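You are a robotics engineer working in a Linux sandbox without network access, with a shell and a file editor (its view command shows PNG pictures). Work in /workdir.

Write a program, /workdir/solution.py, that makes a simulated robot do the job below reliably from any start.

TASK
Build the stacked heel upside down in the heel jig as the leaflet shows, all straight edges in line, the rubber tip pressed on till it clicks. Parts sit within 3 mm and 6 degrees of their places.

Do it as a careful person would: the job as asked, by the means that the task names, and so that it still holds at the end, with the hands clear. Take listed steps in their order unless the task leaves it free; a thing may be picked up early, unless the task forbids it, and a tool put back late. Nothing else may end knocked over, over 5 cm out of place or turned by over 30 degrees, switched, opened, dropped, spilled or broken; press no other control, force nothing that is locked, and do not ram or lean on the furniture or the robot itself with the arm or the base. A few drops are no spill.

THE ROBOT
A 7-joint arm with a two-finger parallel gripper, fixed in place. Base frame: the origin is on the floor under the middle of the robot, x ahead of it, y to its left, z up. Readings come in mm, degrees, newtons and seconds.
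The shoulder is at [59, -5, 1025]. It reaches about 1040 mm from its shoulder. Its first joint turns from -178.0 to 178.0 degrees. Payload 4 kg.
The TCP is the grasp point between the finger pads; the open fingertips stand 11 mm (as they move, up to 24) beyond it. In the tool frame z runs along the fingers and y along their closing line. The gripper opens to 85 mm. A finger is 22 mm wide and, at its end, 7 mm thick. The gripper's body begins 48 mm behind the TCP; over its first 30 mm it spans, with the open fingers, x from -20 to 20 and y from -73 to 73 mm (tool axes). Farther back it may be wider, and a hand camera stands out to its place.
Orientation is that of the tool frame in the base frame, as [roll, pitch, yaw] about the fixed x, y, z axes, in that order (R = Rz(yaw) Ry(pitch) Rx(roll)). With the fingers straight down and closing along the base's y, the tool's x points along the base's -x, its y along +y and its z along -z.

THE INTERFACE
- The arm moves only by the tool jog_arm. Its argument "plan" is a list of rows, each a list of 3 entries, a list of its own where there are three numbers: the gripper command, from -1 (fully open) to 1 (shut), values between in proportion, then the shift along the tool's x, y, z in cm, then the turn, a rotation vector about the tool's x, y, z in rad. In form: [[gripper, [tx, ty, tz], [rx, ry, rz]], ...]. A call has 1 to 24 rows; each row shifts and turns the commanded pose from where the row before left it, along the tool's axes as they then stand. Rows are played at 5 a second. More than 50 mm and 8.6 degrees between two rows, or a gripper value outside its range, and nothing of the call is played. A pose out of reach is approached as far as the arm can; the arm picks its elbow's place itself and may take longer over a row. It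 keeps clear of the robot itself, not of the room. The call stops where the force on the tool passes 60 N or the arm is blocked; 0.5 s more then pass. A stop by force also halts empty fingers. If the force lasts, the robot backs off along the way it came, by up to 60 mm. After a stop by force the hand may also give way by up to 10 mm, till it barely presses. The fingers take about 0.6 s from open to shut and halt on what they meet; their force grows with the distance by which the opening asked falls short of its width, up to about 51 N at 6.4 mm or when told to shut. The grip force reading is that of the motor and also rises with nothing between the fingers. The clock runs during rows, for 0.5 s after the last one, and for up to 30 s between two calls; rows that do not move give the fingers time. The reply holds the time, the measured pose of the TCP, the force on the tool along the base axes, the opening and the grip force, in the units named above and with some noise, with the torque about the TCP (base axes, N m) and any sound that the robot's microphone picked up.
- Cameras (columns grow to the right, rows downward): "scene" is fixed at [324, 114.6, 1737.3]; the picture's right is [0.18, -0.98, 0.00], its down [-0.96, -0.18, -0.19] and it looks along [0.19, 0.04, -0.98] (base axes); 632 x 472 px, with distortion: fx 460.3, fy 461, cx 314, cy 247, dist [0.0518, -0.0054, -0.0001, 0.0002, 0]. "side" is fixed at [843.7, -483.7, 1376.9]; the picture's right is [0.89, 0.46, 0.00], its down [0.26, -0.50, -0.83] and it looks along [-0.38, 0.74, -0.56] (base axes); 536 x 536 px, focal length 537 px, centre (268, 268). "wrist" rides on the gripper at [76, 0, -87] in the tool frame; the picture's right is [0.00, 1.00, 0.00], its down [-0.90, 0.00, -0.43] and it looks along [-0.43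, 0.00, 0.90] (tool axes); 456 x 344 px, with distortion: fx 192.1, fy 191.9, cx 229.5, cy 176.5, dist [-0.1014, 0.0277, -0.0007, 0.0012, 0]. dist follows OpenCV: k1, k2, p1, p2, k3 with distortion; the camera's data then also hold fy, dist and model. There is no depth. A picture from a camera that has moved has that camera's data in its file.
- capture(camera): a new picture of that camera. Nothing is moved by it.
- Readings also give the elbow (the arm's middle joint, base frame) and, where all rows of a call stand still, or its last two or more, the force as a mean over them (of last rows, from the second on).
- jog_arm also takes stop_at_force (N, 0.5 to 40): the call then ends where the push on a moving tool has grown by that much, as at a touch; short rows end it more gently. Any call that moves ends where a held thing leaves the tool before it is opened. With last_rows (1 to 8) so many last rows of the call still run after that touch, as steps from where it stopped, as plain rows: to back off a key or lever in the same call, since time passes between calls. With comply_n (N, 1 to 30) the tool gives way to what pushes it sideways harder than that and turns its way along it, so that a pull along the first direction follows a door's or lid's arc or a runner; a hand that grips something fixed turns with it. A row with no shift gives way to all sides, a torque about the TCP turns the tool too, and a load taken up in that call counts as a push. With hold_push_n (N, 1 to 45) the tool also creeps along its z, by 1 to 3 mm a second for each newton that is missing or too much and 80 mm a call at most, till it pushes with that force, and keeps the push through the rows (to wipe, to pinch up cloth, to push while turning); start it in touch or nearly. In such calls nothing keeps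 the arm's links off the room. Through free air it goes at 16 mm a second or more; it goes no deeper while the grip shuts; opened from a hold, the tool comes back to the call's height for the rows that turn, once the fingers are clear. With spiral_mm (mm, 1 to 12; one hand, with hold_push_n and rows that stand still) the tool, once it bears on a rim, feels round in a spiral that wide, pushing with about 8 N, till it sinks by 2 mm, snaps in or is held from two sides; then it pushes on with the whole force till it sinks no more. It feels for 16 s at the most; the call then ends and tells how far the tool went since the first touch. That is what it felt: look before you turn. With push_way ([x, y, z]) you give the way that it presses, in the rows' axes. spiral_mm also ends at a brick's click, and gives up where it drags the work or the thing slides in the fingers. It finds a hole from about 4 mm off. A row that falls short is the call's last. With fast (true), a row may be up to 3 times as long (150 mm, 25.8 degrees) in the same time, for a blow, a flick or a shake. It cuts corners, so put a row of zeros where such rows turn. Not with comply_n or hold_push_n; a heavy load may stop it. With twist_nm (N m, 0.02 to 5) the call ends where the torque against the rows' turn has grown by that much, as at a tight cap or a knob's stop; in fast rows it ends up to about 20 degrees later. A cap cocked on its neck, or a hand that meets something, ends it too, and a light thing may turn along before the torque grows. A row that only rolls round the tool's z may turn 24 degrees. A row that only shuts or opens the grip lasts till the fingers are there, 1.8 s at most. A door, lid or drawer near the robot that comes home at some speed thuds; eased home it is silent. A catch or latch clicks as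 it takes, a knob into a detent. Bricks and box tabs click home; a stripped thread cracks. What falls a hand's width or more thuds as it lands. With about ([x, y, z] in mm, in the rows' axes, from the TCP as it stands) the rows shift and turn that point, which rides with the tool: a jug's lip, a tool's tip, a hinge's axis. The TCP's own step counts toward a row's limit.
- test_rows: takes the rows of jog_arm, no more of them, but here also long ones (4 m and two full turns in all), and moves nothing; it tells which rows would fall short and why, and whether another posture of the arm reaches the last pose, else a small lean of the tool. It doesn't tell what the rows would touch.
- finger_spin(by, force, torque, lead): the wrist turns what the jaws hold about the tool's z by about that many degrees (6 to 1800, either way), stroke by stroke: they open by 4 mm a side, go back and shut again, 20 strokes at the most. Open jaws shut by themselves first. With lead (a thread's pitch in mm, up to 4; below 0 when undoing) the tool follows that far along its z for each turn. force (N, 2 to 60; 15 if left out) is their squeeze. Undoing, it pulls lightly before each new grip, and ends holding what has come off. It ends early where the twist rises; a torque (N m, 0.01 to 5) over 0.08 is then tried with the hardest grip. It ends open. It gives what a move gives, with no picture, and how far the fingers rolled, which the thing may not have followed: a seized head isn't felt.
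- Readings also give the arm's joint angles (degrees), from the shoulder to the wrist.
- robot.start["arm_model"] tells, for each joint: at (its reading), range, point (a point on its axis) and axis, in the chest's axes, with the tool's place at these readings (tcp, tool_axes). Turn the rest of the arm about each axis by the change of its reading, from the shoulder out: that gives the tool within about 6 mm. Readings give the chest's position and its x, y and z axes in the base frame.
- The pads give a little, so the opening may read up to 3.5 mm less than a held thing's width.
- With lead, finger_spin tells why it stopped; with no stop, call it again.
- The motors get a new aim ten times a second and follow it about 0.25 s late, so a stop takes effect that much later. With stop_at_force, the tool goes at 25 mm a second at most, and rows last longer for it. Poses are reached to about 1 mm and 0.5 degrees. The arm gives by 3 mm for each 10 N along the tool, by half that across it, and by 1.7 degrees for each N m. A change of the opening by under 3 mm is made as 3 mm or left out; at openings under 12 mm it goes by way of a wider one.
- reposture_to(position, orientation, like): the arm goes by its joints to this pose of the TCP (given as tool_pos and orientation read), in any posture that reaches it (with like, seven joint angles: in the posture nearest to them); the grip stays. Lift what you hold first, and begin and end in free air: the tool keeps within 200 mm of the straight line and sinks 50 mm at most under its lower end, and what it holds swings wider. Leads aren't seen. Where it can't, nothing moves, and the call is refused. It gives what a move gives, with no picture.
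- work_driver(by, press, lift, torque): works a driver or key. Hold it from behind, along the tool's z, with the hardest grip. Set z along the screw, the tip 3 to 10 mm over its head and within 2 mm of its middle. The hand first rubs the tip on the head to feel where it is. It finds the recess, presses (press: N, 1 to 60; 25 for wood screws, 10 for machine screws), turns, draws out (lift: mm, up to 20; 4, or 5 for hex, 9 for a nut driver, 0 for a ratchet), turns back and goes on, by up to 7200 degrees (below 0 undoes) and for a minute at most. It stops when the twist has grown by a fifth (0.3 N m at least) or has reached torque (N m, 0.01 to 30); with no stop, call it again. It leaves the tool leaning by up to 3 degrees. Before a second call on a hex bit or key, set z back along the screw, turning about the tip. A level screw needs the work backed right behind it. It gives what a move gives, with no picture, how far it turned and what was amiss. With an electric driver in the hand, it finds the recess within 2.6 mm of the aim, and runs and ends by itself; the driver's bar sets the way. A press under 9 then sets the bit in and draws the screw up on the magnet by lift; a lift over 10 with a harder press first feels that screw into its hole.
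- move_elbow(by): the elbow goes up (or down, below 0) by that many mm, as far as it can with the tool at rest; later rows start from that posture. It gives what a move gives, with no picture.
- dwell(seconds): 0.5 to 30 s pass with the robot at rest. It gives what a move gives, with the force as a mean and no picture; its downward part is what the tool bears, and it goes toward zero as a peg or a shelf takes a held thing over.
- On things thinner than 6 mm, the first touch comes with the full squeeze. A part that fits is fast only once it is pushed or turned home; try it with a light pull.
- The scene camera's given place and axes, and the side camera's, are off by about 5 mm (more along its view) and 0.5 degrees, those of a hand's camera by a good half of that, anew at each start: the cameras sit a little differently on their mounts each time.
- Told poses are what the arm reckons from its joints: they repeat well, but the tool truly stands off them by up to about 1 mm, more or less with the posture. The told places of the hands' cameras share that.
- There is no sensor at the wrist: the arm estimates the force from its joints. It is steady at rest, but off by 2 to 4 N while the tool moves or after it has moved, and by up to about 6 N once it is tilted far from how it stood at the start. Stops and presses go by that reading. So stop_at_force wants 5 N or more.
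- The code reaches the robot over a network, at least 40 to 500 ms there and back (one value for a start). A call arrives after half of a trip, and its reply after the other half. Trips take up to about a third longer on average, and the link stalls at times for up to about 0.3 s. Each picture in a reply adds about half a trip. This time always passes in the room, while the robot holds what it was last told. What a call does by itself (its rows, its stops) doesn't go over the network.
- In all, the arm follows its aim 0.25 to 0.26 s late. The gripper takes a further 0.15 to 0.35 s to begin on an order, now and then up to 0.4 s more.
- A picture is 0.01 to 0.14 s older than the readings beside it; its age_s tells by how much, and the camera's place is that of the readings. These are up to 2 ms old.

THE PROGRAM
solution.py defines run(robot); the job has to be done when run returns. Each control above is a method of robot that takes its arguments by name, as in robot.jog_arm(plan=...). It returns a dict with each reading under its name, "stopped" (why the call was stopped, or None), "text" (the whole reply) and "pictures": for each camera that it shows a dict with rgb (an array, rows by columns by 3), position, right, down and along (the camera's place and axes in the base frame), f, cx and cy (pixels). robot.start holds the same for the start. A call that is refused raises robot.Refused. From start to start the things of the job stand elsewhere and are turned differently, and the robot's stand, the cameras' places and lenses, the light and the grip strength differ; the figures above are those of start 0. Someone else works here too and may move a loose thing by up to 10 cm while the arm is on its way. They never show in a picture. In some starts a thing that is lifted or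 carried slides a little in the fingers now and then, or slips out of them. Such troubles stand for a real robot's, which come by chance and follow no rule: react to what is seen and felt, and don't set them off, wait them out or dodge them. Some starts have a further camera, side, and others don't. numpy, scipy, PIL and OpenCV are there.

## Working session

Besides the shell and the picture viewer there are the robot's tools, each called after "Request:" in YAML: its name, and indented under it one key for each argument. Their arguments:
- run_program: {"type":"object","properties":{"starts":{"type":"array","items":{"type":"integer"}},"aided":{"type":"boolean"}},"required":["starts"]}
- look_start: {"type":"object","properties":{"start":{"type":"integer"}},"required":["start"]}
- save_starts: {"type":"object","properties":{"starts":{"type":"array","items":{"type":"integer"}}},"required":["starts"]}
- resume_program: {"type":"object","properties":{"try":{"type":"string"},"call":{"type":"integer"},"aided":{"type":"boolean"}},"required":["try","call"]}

Start 0 reads:
time: 0.0
tool_pos: [480.3, -247.9, 980.3]
orientation: [180.0, 0.0, 179.9]
contact_force: [0.0, 0.0, 0.0]
moment: [0.0, 0.0, 0.0]
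opening: 85.3
grasp_force: 0.0
joint angles: [-12.3, 28.7, 29.1, 83.8, -14.3, 71.2, -137.0]
elbow: [258.0, -49.9, 1392.9]
chest position: [-0.0, 0.1, 1024.8]
chest axes: [[1.0, 0.0002, 0.0], [-0.0002, 1.0, 0.0], [0.0, 0.0, 1.0]]
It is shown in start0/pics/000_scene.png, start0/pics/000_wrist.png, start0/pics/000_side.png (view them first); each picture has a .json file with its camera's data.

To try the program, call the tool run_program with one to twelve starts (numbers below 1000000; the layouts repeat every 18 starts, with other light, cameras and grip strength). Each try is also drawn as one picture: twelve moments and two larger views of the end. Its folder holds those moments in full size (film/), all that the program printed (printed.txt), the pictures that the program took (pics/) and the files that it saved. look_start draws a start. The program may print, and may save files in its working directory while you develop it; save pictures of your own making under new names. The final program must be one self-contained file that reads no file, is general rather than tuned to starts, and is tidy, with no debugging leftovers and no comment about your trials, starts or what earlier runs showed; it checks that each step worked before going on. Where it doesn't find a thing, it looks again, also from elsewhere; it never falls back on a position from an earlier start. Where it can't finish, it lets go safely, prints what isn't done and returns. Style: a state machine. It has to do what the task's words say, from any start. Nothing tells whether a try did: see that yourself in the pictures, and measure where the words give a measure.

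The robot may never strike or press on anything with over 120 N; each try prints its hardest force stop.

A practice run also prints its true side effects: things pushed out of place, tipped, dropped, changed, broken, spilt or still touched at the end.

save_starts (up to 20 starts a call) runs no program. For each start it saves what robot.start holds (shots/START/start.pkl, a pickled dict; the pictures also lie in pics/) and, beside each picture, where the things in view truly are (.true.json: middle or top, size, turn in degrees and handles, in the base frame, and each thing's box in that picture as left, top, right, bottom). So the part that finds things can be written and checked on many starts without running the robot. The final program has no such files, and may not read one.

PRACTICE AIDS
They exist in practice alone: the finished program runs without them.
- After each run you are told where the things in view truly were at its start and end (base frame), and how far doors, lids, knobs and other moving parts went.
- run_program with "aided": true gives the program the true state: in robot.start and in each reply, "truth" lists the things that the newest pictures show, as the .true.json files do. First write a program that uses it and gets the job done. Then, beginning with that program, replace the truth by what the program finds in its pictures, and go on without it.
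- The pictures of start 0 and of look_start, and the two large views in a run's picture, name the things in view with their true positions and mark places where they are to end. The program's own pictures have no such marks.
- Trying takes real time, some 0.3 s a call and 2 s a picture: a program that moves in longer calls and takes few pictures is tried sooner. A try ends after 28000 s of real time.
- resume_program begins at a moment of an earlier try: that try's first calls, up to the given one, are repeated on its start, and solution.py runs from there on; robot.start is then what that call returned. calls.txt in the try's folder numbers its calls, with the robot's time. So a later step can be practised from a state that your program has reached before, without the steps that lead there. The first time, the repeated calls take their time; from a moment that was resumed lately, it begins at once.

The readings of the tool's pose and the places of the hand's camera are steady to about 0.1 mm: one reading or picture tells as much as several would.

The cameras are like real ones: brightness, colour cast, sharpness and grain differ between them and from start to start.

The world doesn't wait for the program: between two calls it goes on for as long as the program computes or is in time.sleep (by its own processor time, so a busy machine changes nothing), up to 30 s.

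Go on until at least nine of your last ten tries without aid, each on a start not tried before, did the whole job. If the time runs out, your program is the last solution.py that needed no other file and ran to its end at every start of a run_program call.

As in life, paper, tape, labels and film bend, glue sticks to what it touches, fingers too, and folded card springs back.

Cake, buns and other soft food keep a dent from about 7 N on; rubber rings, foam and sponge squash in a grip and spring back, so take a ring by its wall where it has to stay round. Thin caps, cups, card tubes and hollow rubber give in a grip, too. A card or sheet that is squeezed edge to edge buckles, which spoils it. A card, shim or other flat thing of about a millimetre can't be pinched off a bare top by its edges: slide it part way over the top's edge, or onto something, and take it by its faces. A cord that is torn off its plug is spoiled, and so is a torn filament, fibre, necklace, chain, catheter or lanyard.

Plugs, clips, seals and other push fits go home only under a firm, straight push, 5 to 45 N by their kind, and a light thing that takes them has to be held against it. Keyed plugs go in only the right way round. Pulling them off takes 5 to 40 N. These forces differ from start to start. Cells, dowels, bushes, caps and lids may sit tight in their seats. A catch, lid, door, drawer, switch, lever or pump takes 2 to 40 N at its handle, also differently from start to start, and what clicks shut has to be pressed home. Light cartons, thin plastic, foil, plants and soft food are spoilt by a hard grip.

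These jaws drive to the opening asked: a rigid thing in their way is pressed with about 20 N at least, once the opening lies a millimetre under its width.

```bash
cd /workdir; ls -laR . | head -50; cat start0/pics/*.json
```

```text
.:
total 16
drwxr-xr-x  4 agent agent 4096 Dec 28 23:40 .
drwxr-xr-x 22 root  root  4096 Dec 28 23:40 ..
drwxr-xr-x  2 agent agent 4096 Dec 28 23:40 pics
drwxr-xr-x  3 agent agent 4096 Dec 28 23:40 start0

./pics:
total 8
drwxr-xr-x 2 agent agent 4096 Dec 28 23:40 .
drwxr-xr-x 4 agent agent 4096 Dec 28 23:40 ..

./start0:
total 12
drwxr-xr-x 3 agent agent 4096 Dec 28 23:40 .
drwxr-xr-x 4 agent agent 4096 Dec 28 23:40 ..
drwxr-xr-x 2 agent agent 4096 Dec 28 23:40 pics

./start0/pics:
total 1088
drwxr-xr-x 2 agent agent   4096 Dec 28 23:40 .
drwxr-xr-x 3 agent agent   4096 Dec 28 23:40 ..
-rw-r--r-- 1 agent agent    274 Jan  1  1970 000_scene.json
-rw-r--r-- 1 agent agent 414011 Jan  1  1970 000_scene.png
-rw-r--r-- 1 agent agent    194 Jan  1  1970 000_side.json
-rw-r--r-- 1 agent agent 448733 Jan  1  1970 000_side.png
-rw-r--r-- 1 agent agent    269 Jan  1  1970 000_wrist.json
-rw-r--r-- 1 agent agent 224603 Jan  1  1970 000_wrist.png
{"position": [324.0, 114.6, 1737.3], "right": [0.1828, -0.9831, 0.0], "down": [-0.9644, -0.1794, -0.1942], "along": [0.1909, 0.0355, -0.981], "f": 460.3, "cx": 314.0, "cy": 247.0, "fy": 461.0, "dist": [0.0518, -0.0054, -0.0001, 0.0002, 0], "model": "radial", "age_s": 0.126}{"position": [843.7, -483.7, 1376.9], "right": [0.8885, 0.4588, 0.0], "down": [0.256, -0.4958, -0.8299], "along": [-0.3808, 0.7373, -0.558], "f": 537.2, "cx": 268.0, "cy": 268.0, "age_s": 0.109}{"position": [404.3, -247.4, 1066.4], "right": [0.0003, 1.0, 0.0011], "down": [0.9023, -0.0007, 0.431], "along": [0.431, 0.001, -0.9023], "f": 192.1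, "cx": 229.5, "cy": 176.5, "fy": 191.9, "dist": [-0.1014, 0.0277, -0.0007, 0.0012, 0], "model": "radial", "age_s": 0.12}
```

View /workdir/start0/pics/000_scene.png

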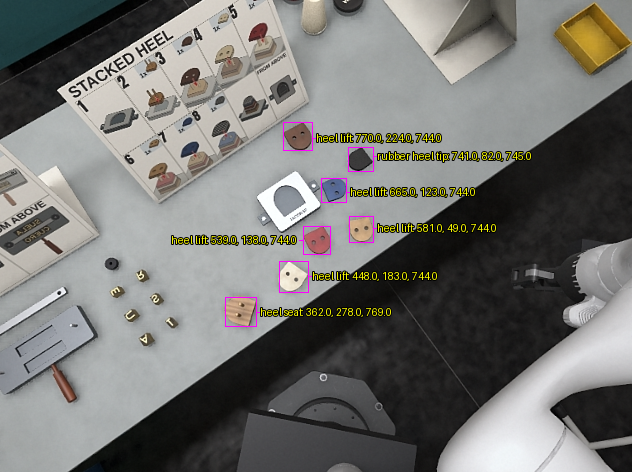

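View /workdir/start0/pics/000_wrist.png

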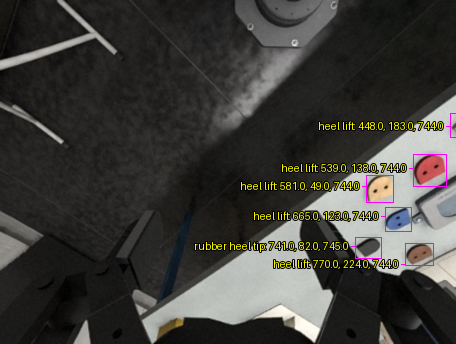

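View /workdir/start0/pics/000_side.png

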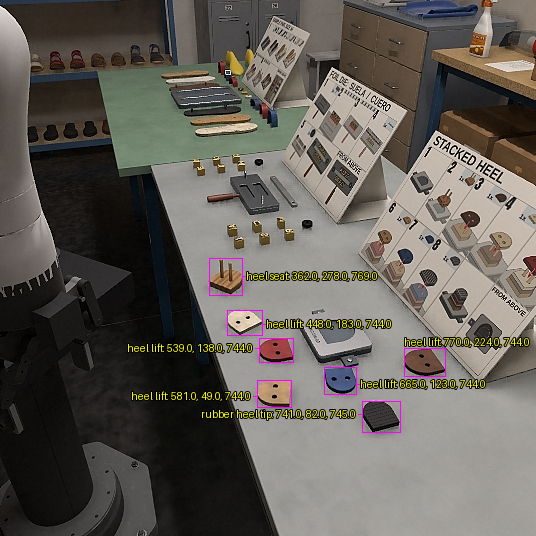

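Request:
save_starts:
  starts: [0,1,2,3,4,5,6,7,8,9,10,11,12,13,14,15,16,17]

```text
shots/0: start.pkl, pics/000_scene.true.json, pics/000_wrist.true.json, pics/000_side.true.json
shots/1: start.pkl, pics/000_scene.true.json, pics/000_wrist.true.json, pics/000_side.true.json
shots/2: start.pkl, pics/000_scene.true.json, pics/000_wrist.true.json, pics/000_side.true.json
shots/3: start.pkl, pics/000_scene.true.json, pics/000_wrist.true.json, pics/000_side.true.json
shots/4: start.pkl, pics/000_scene.true.json, pics/000_wrist.true.json, pics/000_side.true.json
shots/5: start.pkl, pics/000_scene.true.json, pics/000_wrist.true.json, pics/000_side.true.json
shots/6: start.pkl, pics/000_scene.true.json, pics/000_wrist.true.json, pics/000_side.true.json
shots/7: start.pkl, pics/000_scene.true.json, pics/000_wrist.true.json, pics/000_side.true.json
shots/8: start.pkl, pics/000_scene.true.json, pics/000_wrist.true.json, pics/000_side.true.json
shots/9: start.pkl, pics/000_scene.true.json, pics/000_wrist.true.json, pics/000_side.true.json
shots/10: start.pkl, pics/000_scene.true.json, pics/000_wrist.true.json, pics/000_side.true.json
shots/11: start.pkl, pics/000_scene.true.json, pics/000_wrist.true.json, pics/000_side.true.json
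shots/12: start.pkl, pics/000_scene.true.json, pics/000_wrist.true.json, pics/000_side.true.json
shots/13: start.pkl, pics/000_scene.true.json, pics/000_wrist.true.json, pics/000_side.true.json
shots/14: start.pkl, pics/000_scene.true.json, pics/000_wrist.true.json, pics/000_side.true.json
shots/15: start.pkl, pics/000_scene.true.json, pics/000_wrist.true.json, pics/000_side.true.json
shots/16: start.pkl, pics/000_scene.true.json, pics/000_wrist.true.json, pics/000_side.true.json
shots/17: start.pkl, pics/000_scene.true.json, pics/000_wrist.true.json, pics/000_side.true.json
```

```bash
cd /workdir; ls -R shots | head -40; ls pics; nproc; free -g; python3 -c "import cv2,scipy,numpy,sys;print(cv2.__version__,scipy.__version__,numpy.__version__,sys.version)"; pip list 2>/dev/null
```

```text
shots:
0
1
10
11
12
13
14
15
16
17
2
3
4
5
6
7
8
9

shots/0:
pics
start.pkl

shots/0/pics:
000_scene.json
000_scene.png
000_scene.true.json
000_side.json
000_side.png
000_side.true.json
000_wrist.json
000_wrist.png
000_wrist.true.json

shots/1:
pics
start.pkl

shots/1/pics:
2
               total        used        free      shared  buff/cache   available
Mem:               3           0           3           0           0           3
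Swap:              0           0           0
4.12.0 1.16.1 2.3.5 3.13.15 (main, Aug  5 2026, 12:25:43) [GCC 15.3.0]
```

```bash
cd /workdir; cat shots/0/pics/000_scene.true.json; echo; python3 -c "
import pickle
s=pickle.load(open('shots/0/start.pkl','rb'))
for k,v in s.items():
    if k=='pictures':
        for c,p in v.items(): print(c,{a:(b if a!='rgb' else b.shape) for a,b in p.items()})
    else: print(k,v)
"
```

```text
{"time_s": 0.0, "things": [{"name": "heel seat", "centre": [362.0, 278.0, 769.0], "size": [58.0, 60.0, 58.0], "yaw": -5.0, "tilt": 0, "foot_top_z": [740.0, 798.0], "box": [225, 297, 256, 326]}, {"name": "heel lift", "centre": [770.0, 224.0, 744.0], "size": [56.0, 58.0, 8.0], "yaw": 130.0, "tilt": 0, "foot_top_z": [740.0, 748.0], "box": [283, 122, 312, 150]}, {"name": "heel lift", "centre": [448.0, 183.0, 744.0], "size": [54.0, 56.0, 8.0], "yaw": 66.0, "tilt": 0, "foot_top_z": [740.0, 748.0], "box": [279, 261, 308, 292]}, {"name": "heel lift", "centre": [539.0, 138.0, 744.0], "size": [52.0, 54.0, 8.0], "yaw": 128.0, "tilt": 0, "foot_top_z": [740.0, 748.0], "box": [303, 226, 330, 254]}, {"name": "heel lift", "centre": [581.0, 49.0, 744.0], "size": [50.0, 52.0, 8.0], "yaw": 113.0, "tilt": 0, "foot_top_z": [740.0, 748.0], "box": [349, 216, 373, 242]}, {"name": "heel lift", "centre": [665.0, 123.0, 744.0], "size": [48.0, 50.0, 8.0], "yaw": -148.0, "tilt": 0, "foot_top_z": [740.0, 748.0], "box": [321, 178, 346, 202]}, {"name": "rubber heel tip", "centre": [741.0, 82.0, 745.0], "size": [46.0, 48.0, 10.0], "yaw": 45.0, "tilt": 0, "foot_top_z": [740.0, 750.0], "box": [348, 147, 373, 171]}]}
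stopped None
text time: 0.0
tool_pos: [480.3, -247.9, 980.3]
orientation: [180.0, 0.0, 179.9]
contact_force: [0.0, 0.0, 0.0]
moment: [0.0, 0.0, 0.0]
opening: 85.3
grasp_force: 0.0
joint angles: [-12.3, 28.7, 29.1, 83.8, -14.3, 71.2, -137.0]
elbow: [258.0, -49.9, 1392.9]
chest position: [-0.0, 0.1, 1024.8]
chest axes: [[1.0, 0.0002, 0.0], [-0.0002, 1.0, 0.0], [0.0, 0.0, 1.0]]
time 0.0
tool_pos [480.3, -247.9, 980.3]
orientation [180.0, 0.0, 179.9]
contact_force [0.0, 0.0, 0.0]
moment [0.0, 0.0, 0.0]
opening 85.3
grasp_force 0.0
joint angles [-12.3, 28.7, 29.1, 83.8, -14.3, 71.2, -137.0]
elbow [258.0, -49.9, 1392.9]
chest position [-0.0, 0.1, 1024.8]
chest axes [[1.0, 0.0002, 0.0], [-0.0002, 1.0, 0.0], [0.0, 0.0, 1.0]]
scene {'position': array([ 324. ,  114.6, 1737.3]), 'right': array([ 0.1828, -0.9831,  0.    ]), 'down': array([-0.9644, -0.1794, -0.1942]), 'along': array([ 0.1909,  0.0355, -0.981 ]), 'f': 460.3, 'cx': 314.0, 'cy': 247.0, 'fy': 461.0, 'dist': array([ 0.0518, -0.0054, -0.0001,  0.0002,  0.    ]), 'model': 'radial', 'age_s': 0.126, 'rgb': (472, 632, 3)}
wrist {'position': array([ 404.3, -247.4, 1066.4]), 'right': array([3.0e-04, 1.0e+00, 1.1e-03]), 'down': array([ 9.023e-01, -7.000e-04,  4.310e-01]), 'along': array([ 0.431 ,  0.001 , -0.9023]), 'f': 192.1, 'cx': 229.5, 'cy': 176.5, 'fy': 191.9, 'dist': array([-0.1014,  0.0277, -0.0007,  0.0012,  0.    ]), 'model': 'radial', 'age_s': 0.12, 'rgb': (344, 456, 3)}
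side {'position': array([ 843.7, -483.7, 1376.9]), 'right': array([0.8885, 0.4588, 0.    ]), 'down': array([ 0.256 , -0.4958, -0.8299]), 'along': array([-0.3808,  0.7373, -0.558 ]), 'f': 537.2, 'cx': 268.0, 'cy': 268.0, 'age_s': 0.109, 'rgb': (536, 536, 3)}
arm_model {'at': [-12.35, 28.66, 29.11, 83.8, -14.27, 71.2, -137.01], 'range': [[-175.0, 175.0], [-126.0, 126.0], [-175.0, 175.0], [2.0, 145.0], [-175.0, 175.0], [-117.0, 117.0], [-175.0, 175.0]], 'point': [[60.0, 0.0, -128.4], [58.8, -5.2, 0.0], [156.1, -33.1, 184.6], [258.5, -49.8, 367.7], [406.5, -179.6, 299.2], [479.9, -248.0, 265.1], [480.1, -247.9, 97.6]], 'axis': [[0.0, 0.0, 1.0], [0.2138, 0.9769, 0.0], [-0.4685, 0.1026, -0.8775], [0.6038, 0.7623, -0.2333], [-0.6918, 0.6464, 0.3218], [0.6828, 0.7306, 0.0], [-0.0004, 0.0004, 1.0]], 'slides': [False, False, False, False, False, False, False], 'tcp': [480.1, -248.0, -44.4], 'tool_axes': [[-1.0, 0.0012, -0.0004], [0.0012, 1.0, -0.0004], [0.0004, -0.0004, -1.0]]}
```

```bash
cd /workdir; mkdir -p w; python3 -c "
import cv2,numpy as np
for j in range(3):
    ims=[cv2.imread(f'shots/{i}/pics/000_scene.png') for i in range(6*j,6*j+6)]
    print([i.shape for i in ims])
    ims=[cv2.resize(i,(632,472)) for i in ims]
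    cv2.imwrite(f'w/m{j}.png',np.vstack([np.hstack(ims[:3]),np.hstack(ims[3:])]))
"
```

```text
[(472, 632, 3), (472, 632, 3), (472, 632, 3), (472, 632, 3), (472, 632, 3), (472, 632, 3)]
[(472, 632, 3), (472, 632, 3), (472, 632, 3), (472, 632, 3), (472, 632, 3), (472, 632, 3)]
[(472, 632, 3), (472, 632, 3), (472, 632, 3), (472, 632, 3), (472, 632, 3), (472, 632, 3)]
```

View /workdir/w/m0.png

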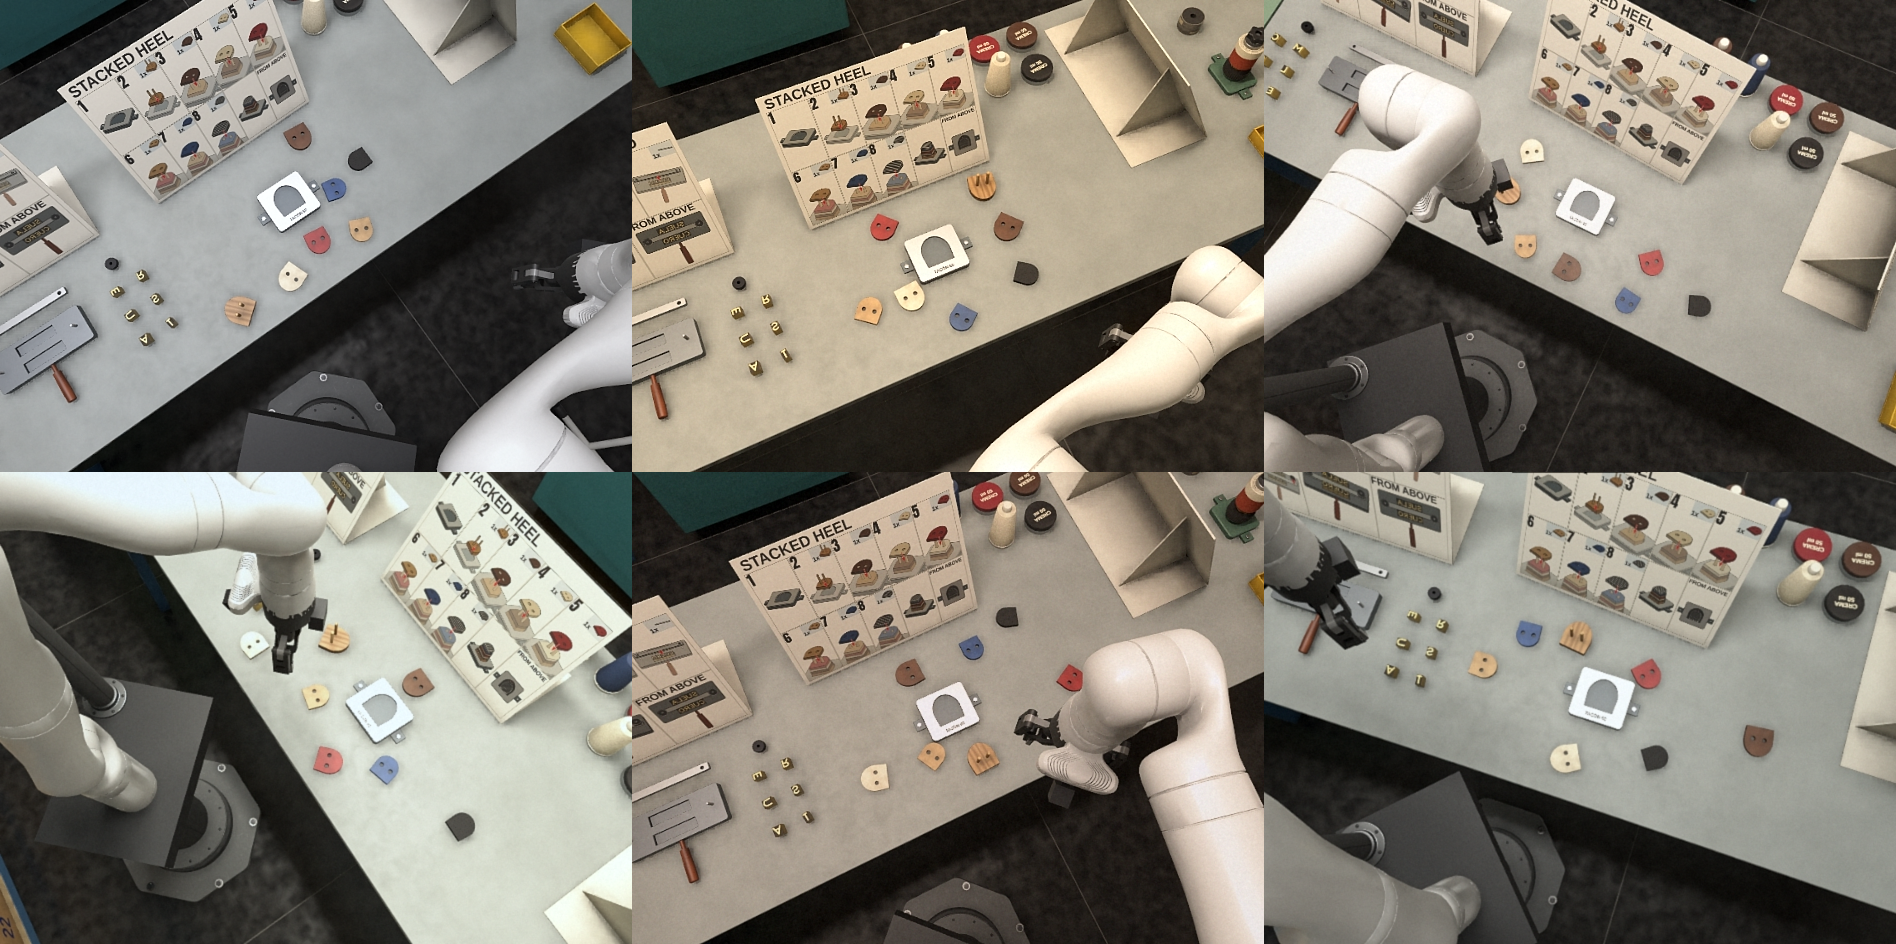

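View /workdir/w/m1.png

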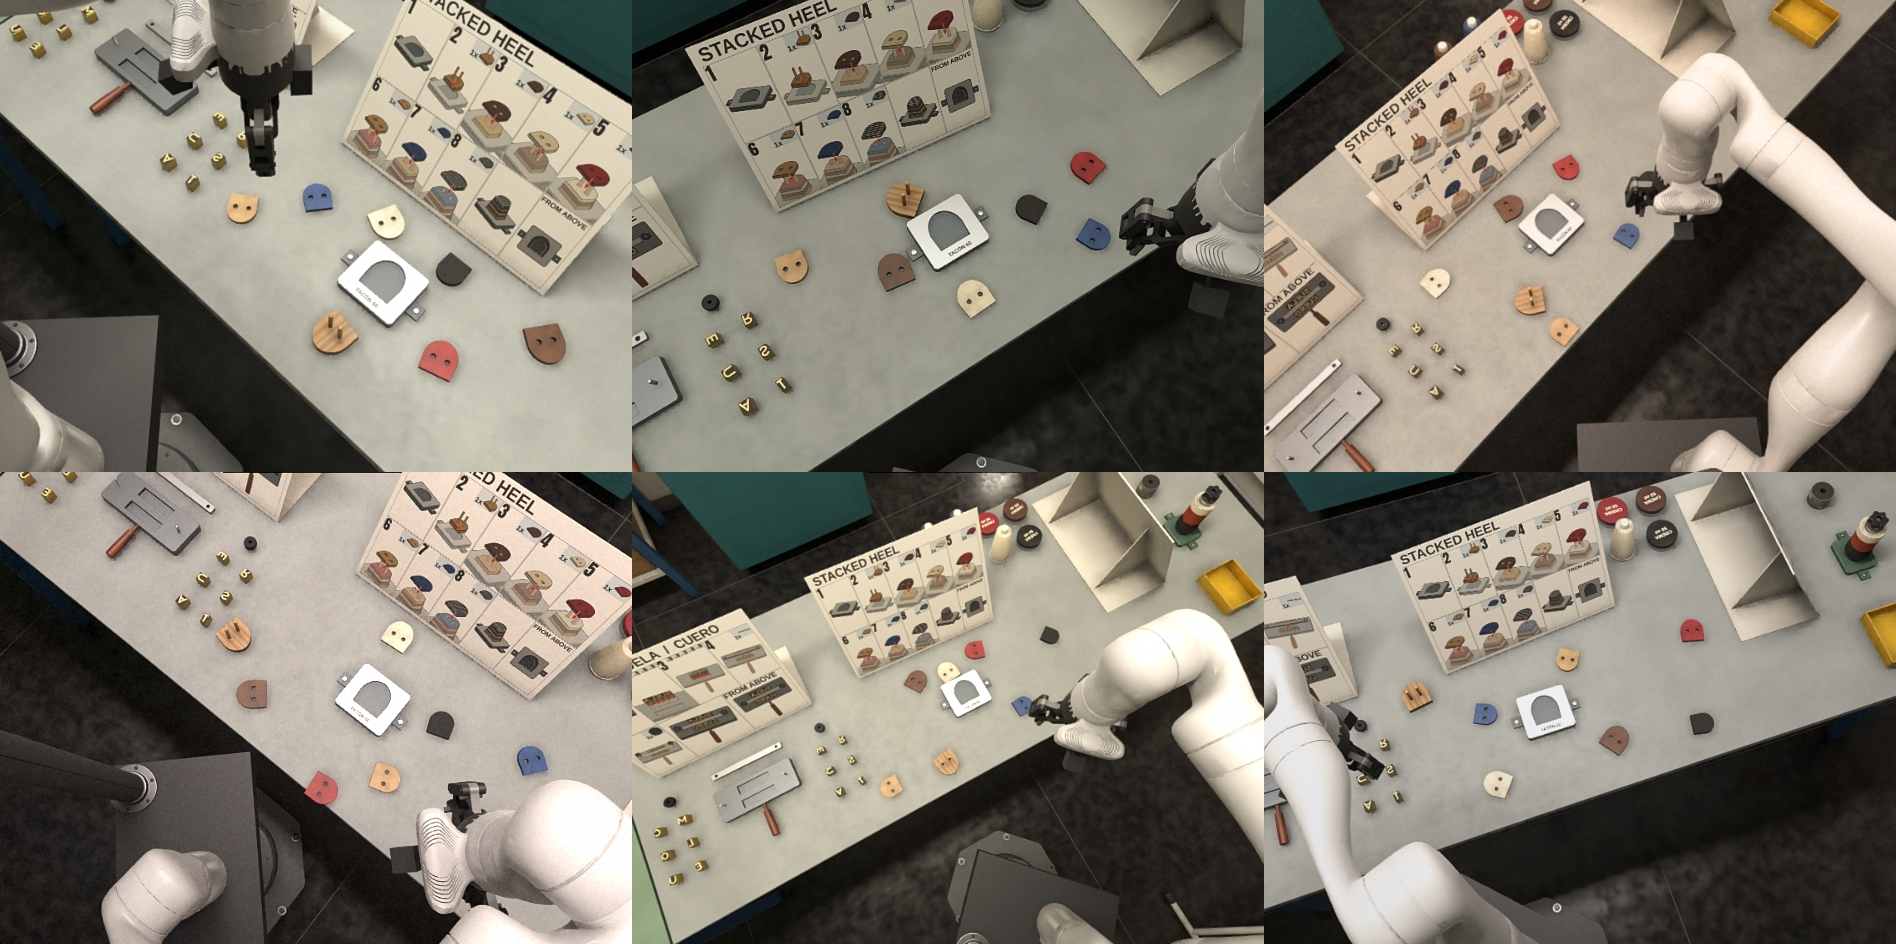

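View /workdir/w/m2.png

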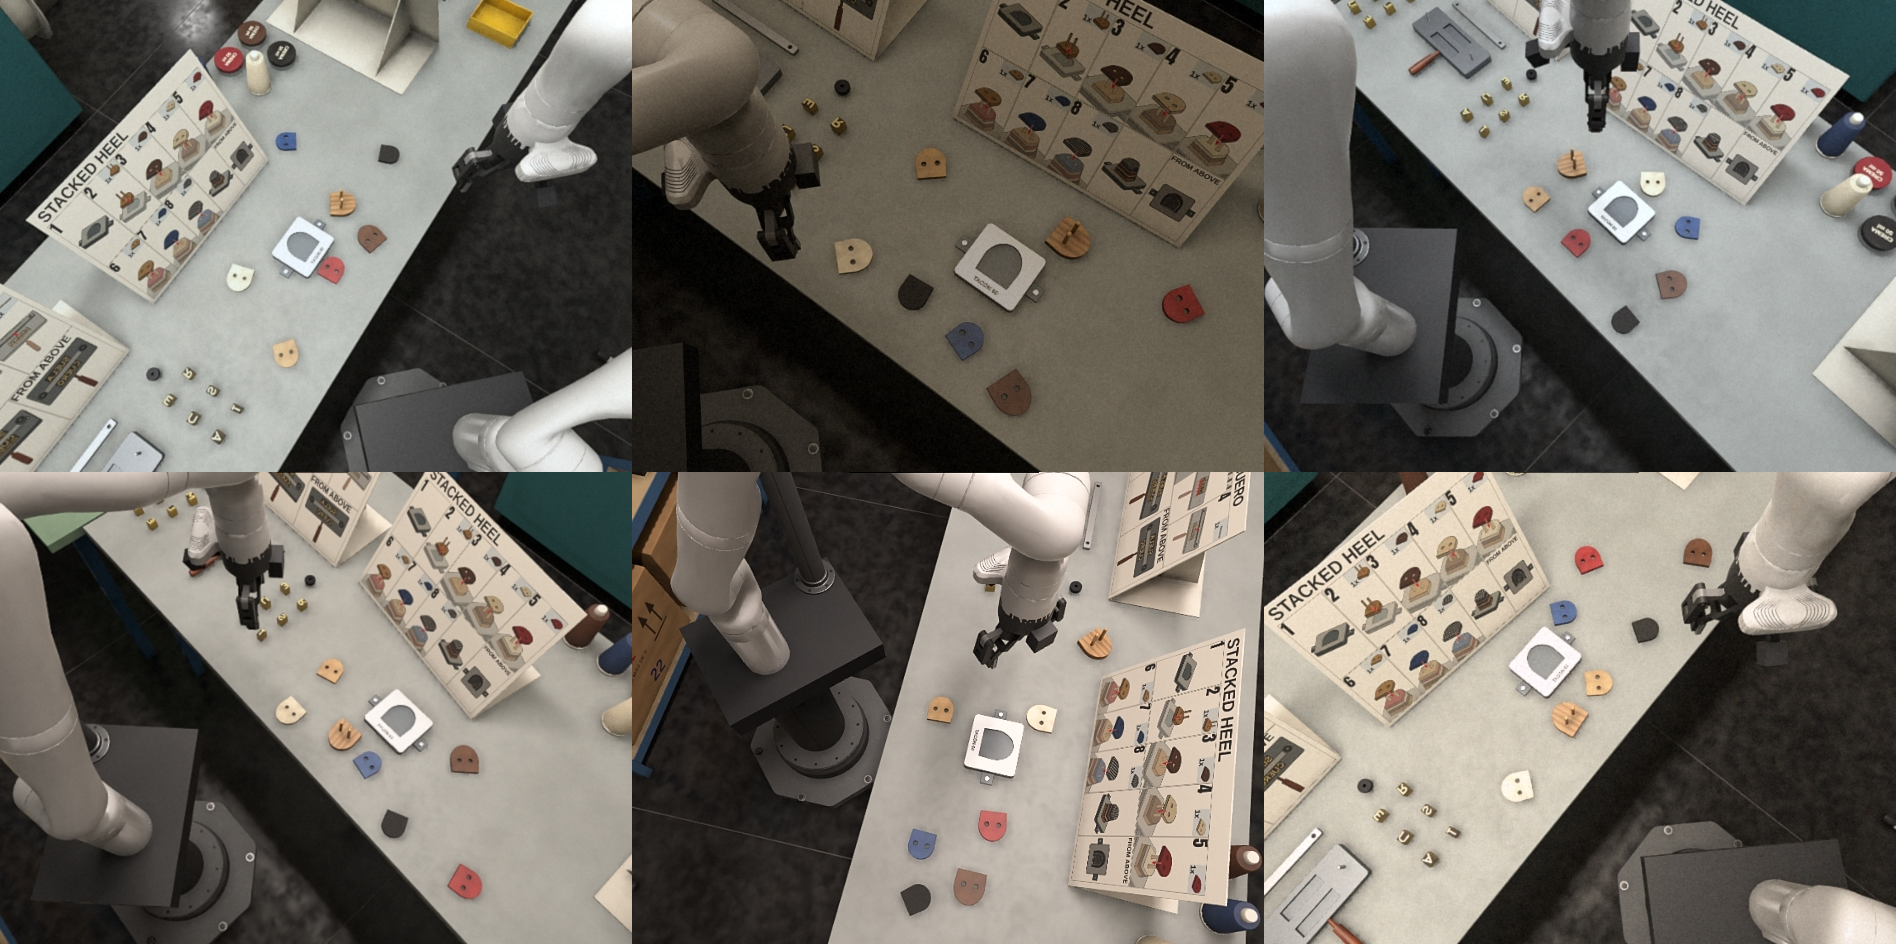

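```bash
cd /workdir; python3 -c "
import json,pickle,numpy as np
for i in range(18):
    s=pickle.load(open(f'shots/{i}/start.pkl','rb'))
    print(i,s['tool_pos'],s['orientation'],s['chest position'],s['joint angles'],{c:(p['rgb'].shape[:2],round(p['f']),p['position'].round().tolist()) for c,p in s['pictures'].items()})
    T={}
    for c in ['scene','side','wrist']:
        try:
            for t in json.load(open(f'shots/{i}/pics/000_{c}.true.json'))['things']: T[(t['name'],tuple(t['size']))]=t
        except Exception as e: pass
    print('   ',' | '.join(f\"{t['name'][-4:]}{t['size'][0]:.0f} {t['centre'][0]:.0f},{t['centre'][1]:.0f},{t['foot_top_z'][0]:.0f} y{t['yaw']:.0f}\" for t in T.values()))
"
```

```text
0 [480.3, -247.9, 980.3] [180.0, 0.0, 179.9] [-0.0, 0.1, 1024.8] [-12.3, 28.7, 29.1, 83.8, -14.3, 71.2, -137.0] {'scene': ((472, 632), 460, [324.0, 115.0, 1737.0]), 'wrist': ((344, 456), 192, [404.0, -247.0, 1066.0]), 'side': ((536, 536), 537, [844.0, -484.0, 1377.0])}
    seat58 362,278,740 y-5 | lift56 770,224,740 y130 | lift54 448,183,740 y66 | lift52 539,138,740 y128 | lift50 581,49,740 y113 | lift48 665,123,740 y-148 |  tip46 741,82,740 y45
1 [447.2, -107.3, 1033.4] [-180.0, 0.0, -180.0] [-0.1, 0.1, 1024.6] [14.0, 15.4, 38.8, 93.9, -9.9, 74.2, -153.6] {'scene': ((472, 632), 650, [125.0, 87.0, 1985.0]), 'wrist': ((344, 456), 192, [371.0, -108.0, 1120.0]), 'side': ((536, 536), 736, [-438.0, 267.0, 1532.0])}
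    seat58 797,255,740 y125 | lift56 725,174,740 y85 | lift54 509,303,740 y141 | lift52 629,418,740 y88 | lift50 455,371,740 y-84 | lift48 505,193,740 y82 |  tip46 642,103,740 y-173
2 [360.5, 338.8, 1051.4] [179.8, 0.0, -179.8] [-0.1, 0.0, 1024.9] [47.0, 20.0, -1.7, 80.9, 0.5, 79.0, 131.5] {'scene': ((472, 632), 454, [431.0, 110.0, 1756.0]), 'wrist': ((344, 456), 192, [285.0, 338.0, 1138.0]), 'side': ((536, 536), 606, [558.0, -455.0, 1415.0])}
    seat58 387,451,740 y-159 | lift56 462,238,740 y-140 | lift54 469,530,740 y-12 | lift52 644,189,740 y174 | lift50 386,318,740 y161 | lift48 560,126,740 y127 |  tip46 711,66,740 y-115 | type13 240,552,740 y-35 | type15 283,594,740 y-40 | type16 325,636,740 y131 | type19 198,594,740 y135 | type17 240,636,740 y-130
3 [334.3, 253.5, 985.8] [-180.0, 0.0, -180.0] [0.0, -0.1, 1024.9] [34.9, 13.0, -9.4, 103.6, 2.4, 63.6, 134.9] {'scene': ((472, 632), 497, [444.0, -114.0, 1714.0]), 'wrist': ((344, 456), 192, [258.0, 254.0, 1072.0]), 'side': ((536, 536), 736, [827.0, -670.0, 1663.0])}
    seat58 392,396,740 y-102 | lift56 576,329,740 y132 | lift54 215,354,740 y48 | lift52 428,129,740 y-94 | lift50 376,262,740 y-59 | lift48 542,138,740 y-30 |  tip46 701,56,740 y-48 | type13 205,445,740 y-35 | type15 247,488,740 y-40 | type16 290,530,740 y131 | type19 163,488,740 y135 | type17 205,530,740 y-130 | type14 247,573,740 y45 |  nut26 304,601,740 y-135 | flet420 677,493,740 y-45
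4 [510.0, 53.7, 1045.1] [-179.9, 0.0, -179.9] [0.0, -0.1, 1024.9] [-30.5, 33.7, -65.4, 80.2, 30.4, 85.1, 146.6] {'scene': ((472, 632), 471, [329.0, 170.0, 1724.0]), 'wrist': ((344, 456), 192, [434.0, 54.0, 1131.0]), 'side': ((536, 536), 538, [720.0, -345.0, 1559.0])}
    seat58 512,155,740 y-42 | lift56 632,365,740 y47 | lift54 394,350,740 y29 | lift52 743,21,740 y164 | lift50 482,251,740 y-106 | lift48 737,251,740 y137 |  tip46 835,204,740 y26
5 [170.0, 427.2, 1080.3] [-180.0, 0.0, 180.0] [-0.1, 0.1, 1024.9] [76.2, 17.8, 1.2, 78.7, -0.4, 83.5, 104.9] {'scene': ((472, 632), 526, [325.0, 35.0, 1758.0]), 'wrist': ((344, 456), 192, [94.0, 427.0, 1166.0]), 'side': ((536, 536), 736, [672.0, -859.0, 2126.0])}
    seat58 490,355,740 y-52 | lift56 706,6,740 y141 | lift54 355,145,740 y73 | lift52 578,220,740 y-179 | lift50 295,385,740 y-135 | lift48 401,404,740 y138 |  tip46 515,69,740 y-102 | type13 170,410,740 y-35 | type15 212,453,740 y-40 | type19 127,453,740 y135 | type17 170,495,740 y-130 | type16 255,495,740 y131 | type14 212,537,740 y45 |  nut26 269,566,740 y-135 | hase200 44,624,740 y-45 |  bar186 133,713,740 y-45
6 [348.6, 299.7, 1080.4] [-180.0, 0.0, -180.0] [-0.1, -0.2, 1024.7] [43.5, 14.5, -3.2, 83.2, 0.8, 82.3, 133.3] {'scene': ((472, 632), 650, [383.0, -136.0, 1670.0]), 'wrist': ((344, 456), 192, [273.0, 299.0, 1167.0]), 'side': ((536, 536), 736, [834.0, -880.0, 1998.0])}
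    seat58 426,173,740 y125 | lift56 744,149,740 y-172 | lift54 527,361,740 y-160 | lift52 585,133,740 y-29 | lift50 288,396,740 y168 | lift48 413,416,740 y6 |  tip46 619,272,740 y134 | type13 205,446,740 y-35 | type15 247,488,740 y-40 | type16 290,530,740 y131 | type19 163,488,740 y135 | type17 205,530,740 y-130 | flet420 674,444,740 y-45 | type14 247,573,740 y45
7 [455.8, -61.0, 1072.4] [180.0, 0.0, 179.9] [0.1, -0.1, 1024.7] [118.6, -43.7, 79.3, 89.0, 43.3, 98.1, 144.2] {'scene': ((472, 632), 608, [189.0, 138.0, 1714.0]), 'wrist': ((344, 456), 192, [380.0, -60.0, 1159.0]), 'side': ((536, 536), 736, [607.0, -959.0, 2070.0])}
    seat58 586,308,740 y-4 | lift56 460,292,740 y-52 | lift54 445,154,740 y-42 | lift52 723,9,740 y-30 | lift50 426,457,740 y126 | lift48 595,-27,740 y160 |  tip46 621,91,740 y-15
8 [457.3, 51.1, 1082.9] [180.0, 0.1, 180.0] [-0.1, 0.1, 1024.7] [-41.4, 38.4, -91.5, 84.3, 38.6, 95.3, 133.8] {'scene': ((472, 632), 650, [27.0, 207.0, 2038.0]), 'wrist': ((344, 456), 192, [380.0, 51.0, 1169.0]), 'side': ((536, 536), 736, [880.0, -675.0, 1672.0])}
    seat58 411,305,740 y8 | lift56 627,343,740 y-149 | lift54 463,496,740 y-134 | lift52 715,215,740 y118 | lift50 348,239,740 y-41 | lift48 552,91,740 y-126 |  tip46 676,35,740 y-139
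9 [438.3, 20.1, 1088.0] [180.0, 0.0, 179.9] [0.1, 0.1, 1024.8] [-49.6, 35.6, -93.2, 87.0, 35.7, 94.3, 138.6] {'scene': ((472, 632), 540, [266.0, 51.0, 1741.0]), 'wrist': ((344, 456), 192, [363.0, 20.0, 1174.0]), 'side': ((536, 536), 582, [-209.0, 461.0, 1508.0])}
    seat58 155,442,740 y-145 | lift56 174,326,740 y85 | lift54 472,415,740 y-41 | lift52 293,131,740 y-129 | lift50 410,140,740 y-115 | lift48 681,148,740 y7 |  tip46 526,231,740 y-26
10 [431.7, 158.0, 1071.8] [180.0, 0.0, -180.0] [-0.1, -0.1, 1024.8] [-19.0, 23.0, -61.7, 85.5, 20.3, 83.6, 136.9] {'scene': ((472, 632), 379, [230.0, 315.0, 1747.0]), 'wrist': ((344, 456), 192, [355.0, 159.0, 1158.0]), 'side': ((536, 536), 736, [-414.0, 666.0, 1654.0])}
    seat58 346,353,740 y142 | lift56 544,501,740 y-102 | lift54 592,428,740 y-37 | lift52 675,374,740 y27 | lift50 245,477,740 y47 | lift48 559,201,740 y-133 |  tip46 778,178,740 y172
11 [236.2, 394.4, 1085.4] [-180.0, 0.0, -180.0] [-0.1, -0.1, 1025.0] [68.4, 16.4, 3.7, 79.7, -1.0, 83.9, 115.3] {'scene': ((472, 632), 650, [152.0, -60.0, 2092.0]), 'wrist': ((344, 456), 192, [161.0, 394.0, 1171.0]), 'side': ((536, 536), 736, [751.0, -667.0, 1835.0])}
    seat58 453,496,740 y-35 | lift56 560,55,740 y-98 | lift54 357,240,740 y7 | lift52 871,10,740 y-59 | lift50 678,233,740 y105 | lift48 484,336,740 y-159 |  tip46 674,-100,740 y-145 | type13 240,410,740 y-35 | type19 198,453,740 y135 | type15 283,453,740 y-40 | type17 240,495,740 y-130 | type16 325,495,740 y131 | type14 283,537,740 y45 |  nut26 339,566,740 y-135 | hase200 115,624,740 y-45
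12 [457.4, -46.5, 1054.8] [179.9, 0.1, -179.9] [-0.1, -0.1, 1024.7] [120.6, -45.4, 79.3, 91.8, 44.7, 96.3, 140.7] {'scene': ((472, 632), 446, [190.0, 297.0, 1694.0]), 'wrist': ((344, 456), 192, [381.0, -47.0, 1141.0]), 'side': ((536, 536), 736, [-424.0, 636.0, 1519.0])}
    seat58 594,144,740 y170 | lift56 505,102,740 y-60 | lift54 466,405,740 y62 | lift52 449,200,740 y-131 | lift50 288,333,740 y96 | lift48 785,243,740 y-10 |  tip46 699,6,740 y156
13 [387.3, 293.5, 1019.0] [-179.9, 0.0, 179.9] [0.0, -0.3, 1024.8] [35.9, 19.8, -8.3, 87.6, 3.0, 72.9, 135.3] {'scene': ((472, 632), 650, [526.0, 15.0, 1721.0]), 'wrist': ((344, 456), 192, [310.0, 293.0, 1105.0]), 'side': ((536, 536), 584, [1011.0, -350.0, 1408.0])}
    seat58 768,280,740 y-139 | lift56 634,62,740 y-156 | lift54 431,310,740 y-88 | lift52 911,154,740 y103 | lift50 571,445,740 y-4 | lift48 583,154,740 y-64 |  tip46 513,234,740 y140 | type13 346,445,740 y-35 | type15 389,488,740 y-40 | type19 304,488,740 y135 | type17 346,530,740 y-130 | type16 431,530,740 y131 | type14 389,573,740 y45 |  nut26 445,601,740 y-135
14 [445.3, 311.3, 1051.1] [-180.0, 0.0, -180.0] [0.1, -0.1, 1024.8] [37.3, 26.0, -2.4, 71.8, 1.1, 82.2, 140.3] {'scene': ((472, 632), 466, [427.0, -138.0, 1668.0]), 'wrist': ((344, 456), 192, [369.0, 312.0, 1137.0]), 'side': ((536, 536), 736, [-356.0, 504.0, 1692.0])}
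    seat58 400,365,740 y103 | lift56 610,101,740 y-79 | lift54 578,323,740 y179 | lift52 418,191,740 y-44 | lift50 323,289,740 y45 | lift48 647,224,740 y81 |  tip46 510,24,740 y129 | flet420 667,481,740 y-39 | type15 247,488,740 y-40 | type16 290,530,740 y131 | type13 205,446,740 y-35 |  nut26 304,601,740 y-135 | type17 205,530,740 y-130 | type14 247,573,740 y45 | type19 163,488,740 y135
15 [299.5, 349.3, 1016.9] [179.9, 0.0, 180.0] [0.1, -0.0, 1024.7] [55.4, 17.3, 0.1, 91.3, 0.0, 71.3, 124.7] {'scene': ((472, 632), 512, [424.0, -158.0, 1743.0]), 'wrist': ((344, 456), 192, [224.0, 349.0, 1101.0]), 'side': ((536, 536), 736, [359.0, -851.0, 1627.0])}
    seat58 465,214,740 y139 | lift56 714,182,740 y0 | lift54 350,264,740 y135 | lift52 704,-60,740 y-122 | lift50 436,371,740 y-28 | lift48 521,161,740 y-56 |  tip46 570,39,740 y160 | type13 276,446,740 y-35 | type15 318,488,740 y-40 | type19 233,488,740 y135 | type17 276,530,740 y-130 | type16 361,530,740 y131 | type14 318,573,740 y45 |  nut26 375,601,740 y-135 | hase200 150,659,740 y-45
16 [406.8, 348.5, 995.2] [-180.0, 0.0, -180.0] [0.1, 0.1, 1024.7] [43.3, 27.2, -2.7, 80.4, 1.3, 72.4, 133.9] {'scene': ((472, 632), 542, [684.0, 48.0, 1761.0]), 'wrist': ((344, 456), 192, [330.0, 348.0, 1081.0]), 'side': ((536, 536), 736, [571.0, -689.0, 1760.0])}
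    seat58 405,592,740 y-88 | lift56 670,106,740 y-135 | lift54 473,402,740 y132 | lift52 601,202,740 y-129 | lift50 353,243,740 y48 | lift48 561,72,740 y-137 |  tip46 636,19,740 y-7 | flet420 680,477,740 y-45 | type15 212,523,740 y-40 | type16 254,566,740 y131 | type13 170,481,740 y-35 |  nut26 269,636,740 y-135 | type17 170,566,740 y-130 | type14 212,608,740 y45 | type19 127,523,740 y135
17 [459.2, 101.9, 1076.2] [180.0, 0.0, -180.0] [0.1, -0.0, 1024.9] [-25.5, 23.4, -59.5, 83.3, 20.1, 84.6, 146.2] {'scene': ((472, 632), 523, [206.0, 334.0, 1719.0]), 'wrist': ((344, 456), 192, [383.0, 103.0, 1162.0]), 'side': ((536, 536), 620, [579.0, -404.0, 1514.0])}
    seat58 431,329,740 y-39 | lift56 750,31,740 y-106 | lift54 310,434,740 y7 | lift52 759,257,740 y-72 | lift50 494,261,740 y-180 | lift48 647,315,740 y-172 |  tip46 594,156,740 y-169
```

```bash
cd /workdir; python3 -c "
import cv2,numpy as np
ims=[cv2.imread(f'shots/{i}/pics/000_side.png') for i in range(18)]
ims=[cv2.resize(i,(400,400)) for i in ims if i is not None]
print(len(ims))
ims=ims[:12]
while len(ims)%4: ims.append(ims[0]*0)
cv2.imwrite('w/s.png',np.vstack([np.hstack(ims[i:i+4]) for i in range(0,len(ims),4)]))
im=cv2.imread('shots/7/pics/000_scene.png')
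cv2.imwrite('w/l.png',cv2.resize(im[0:330,40:480],None,fx=3.5,fy=3.5,interpolation=cv2.INTER_CUBIC))
"
```

```text
18
```

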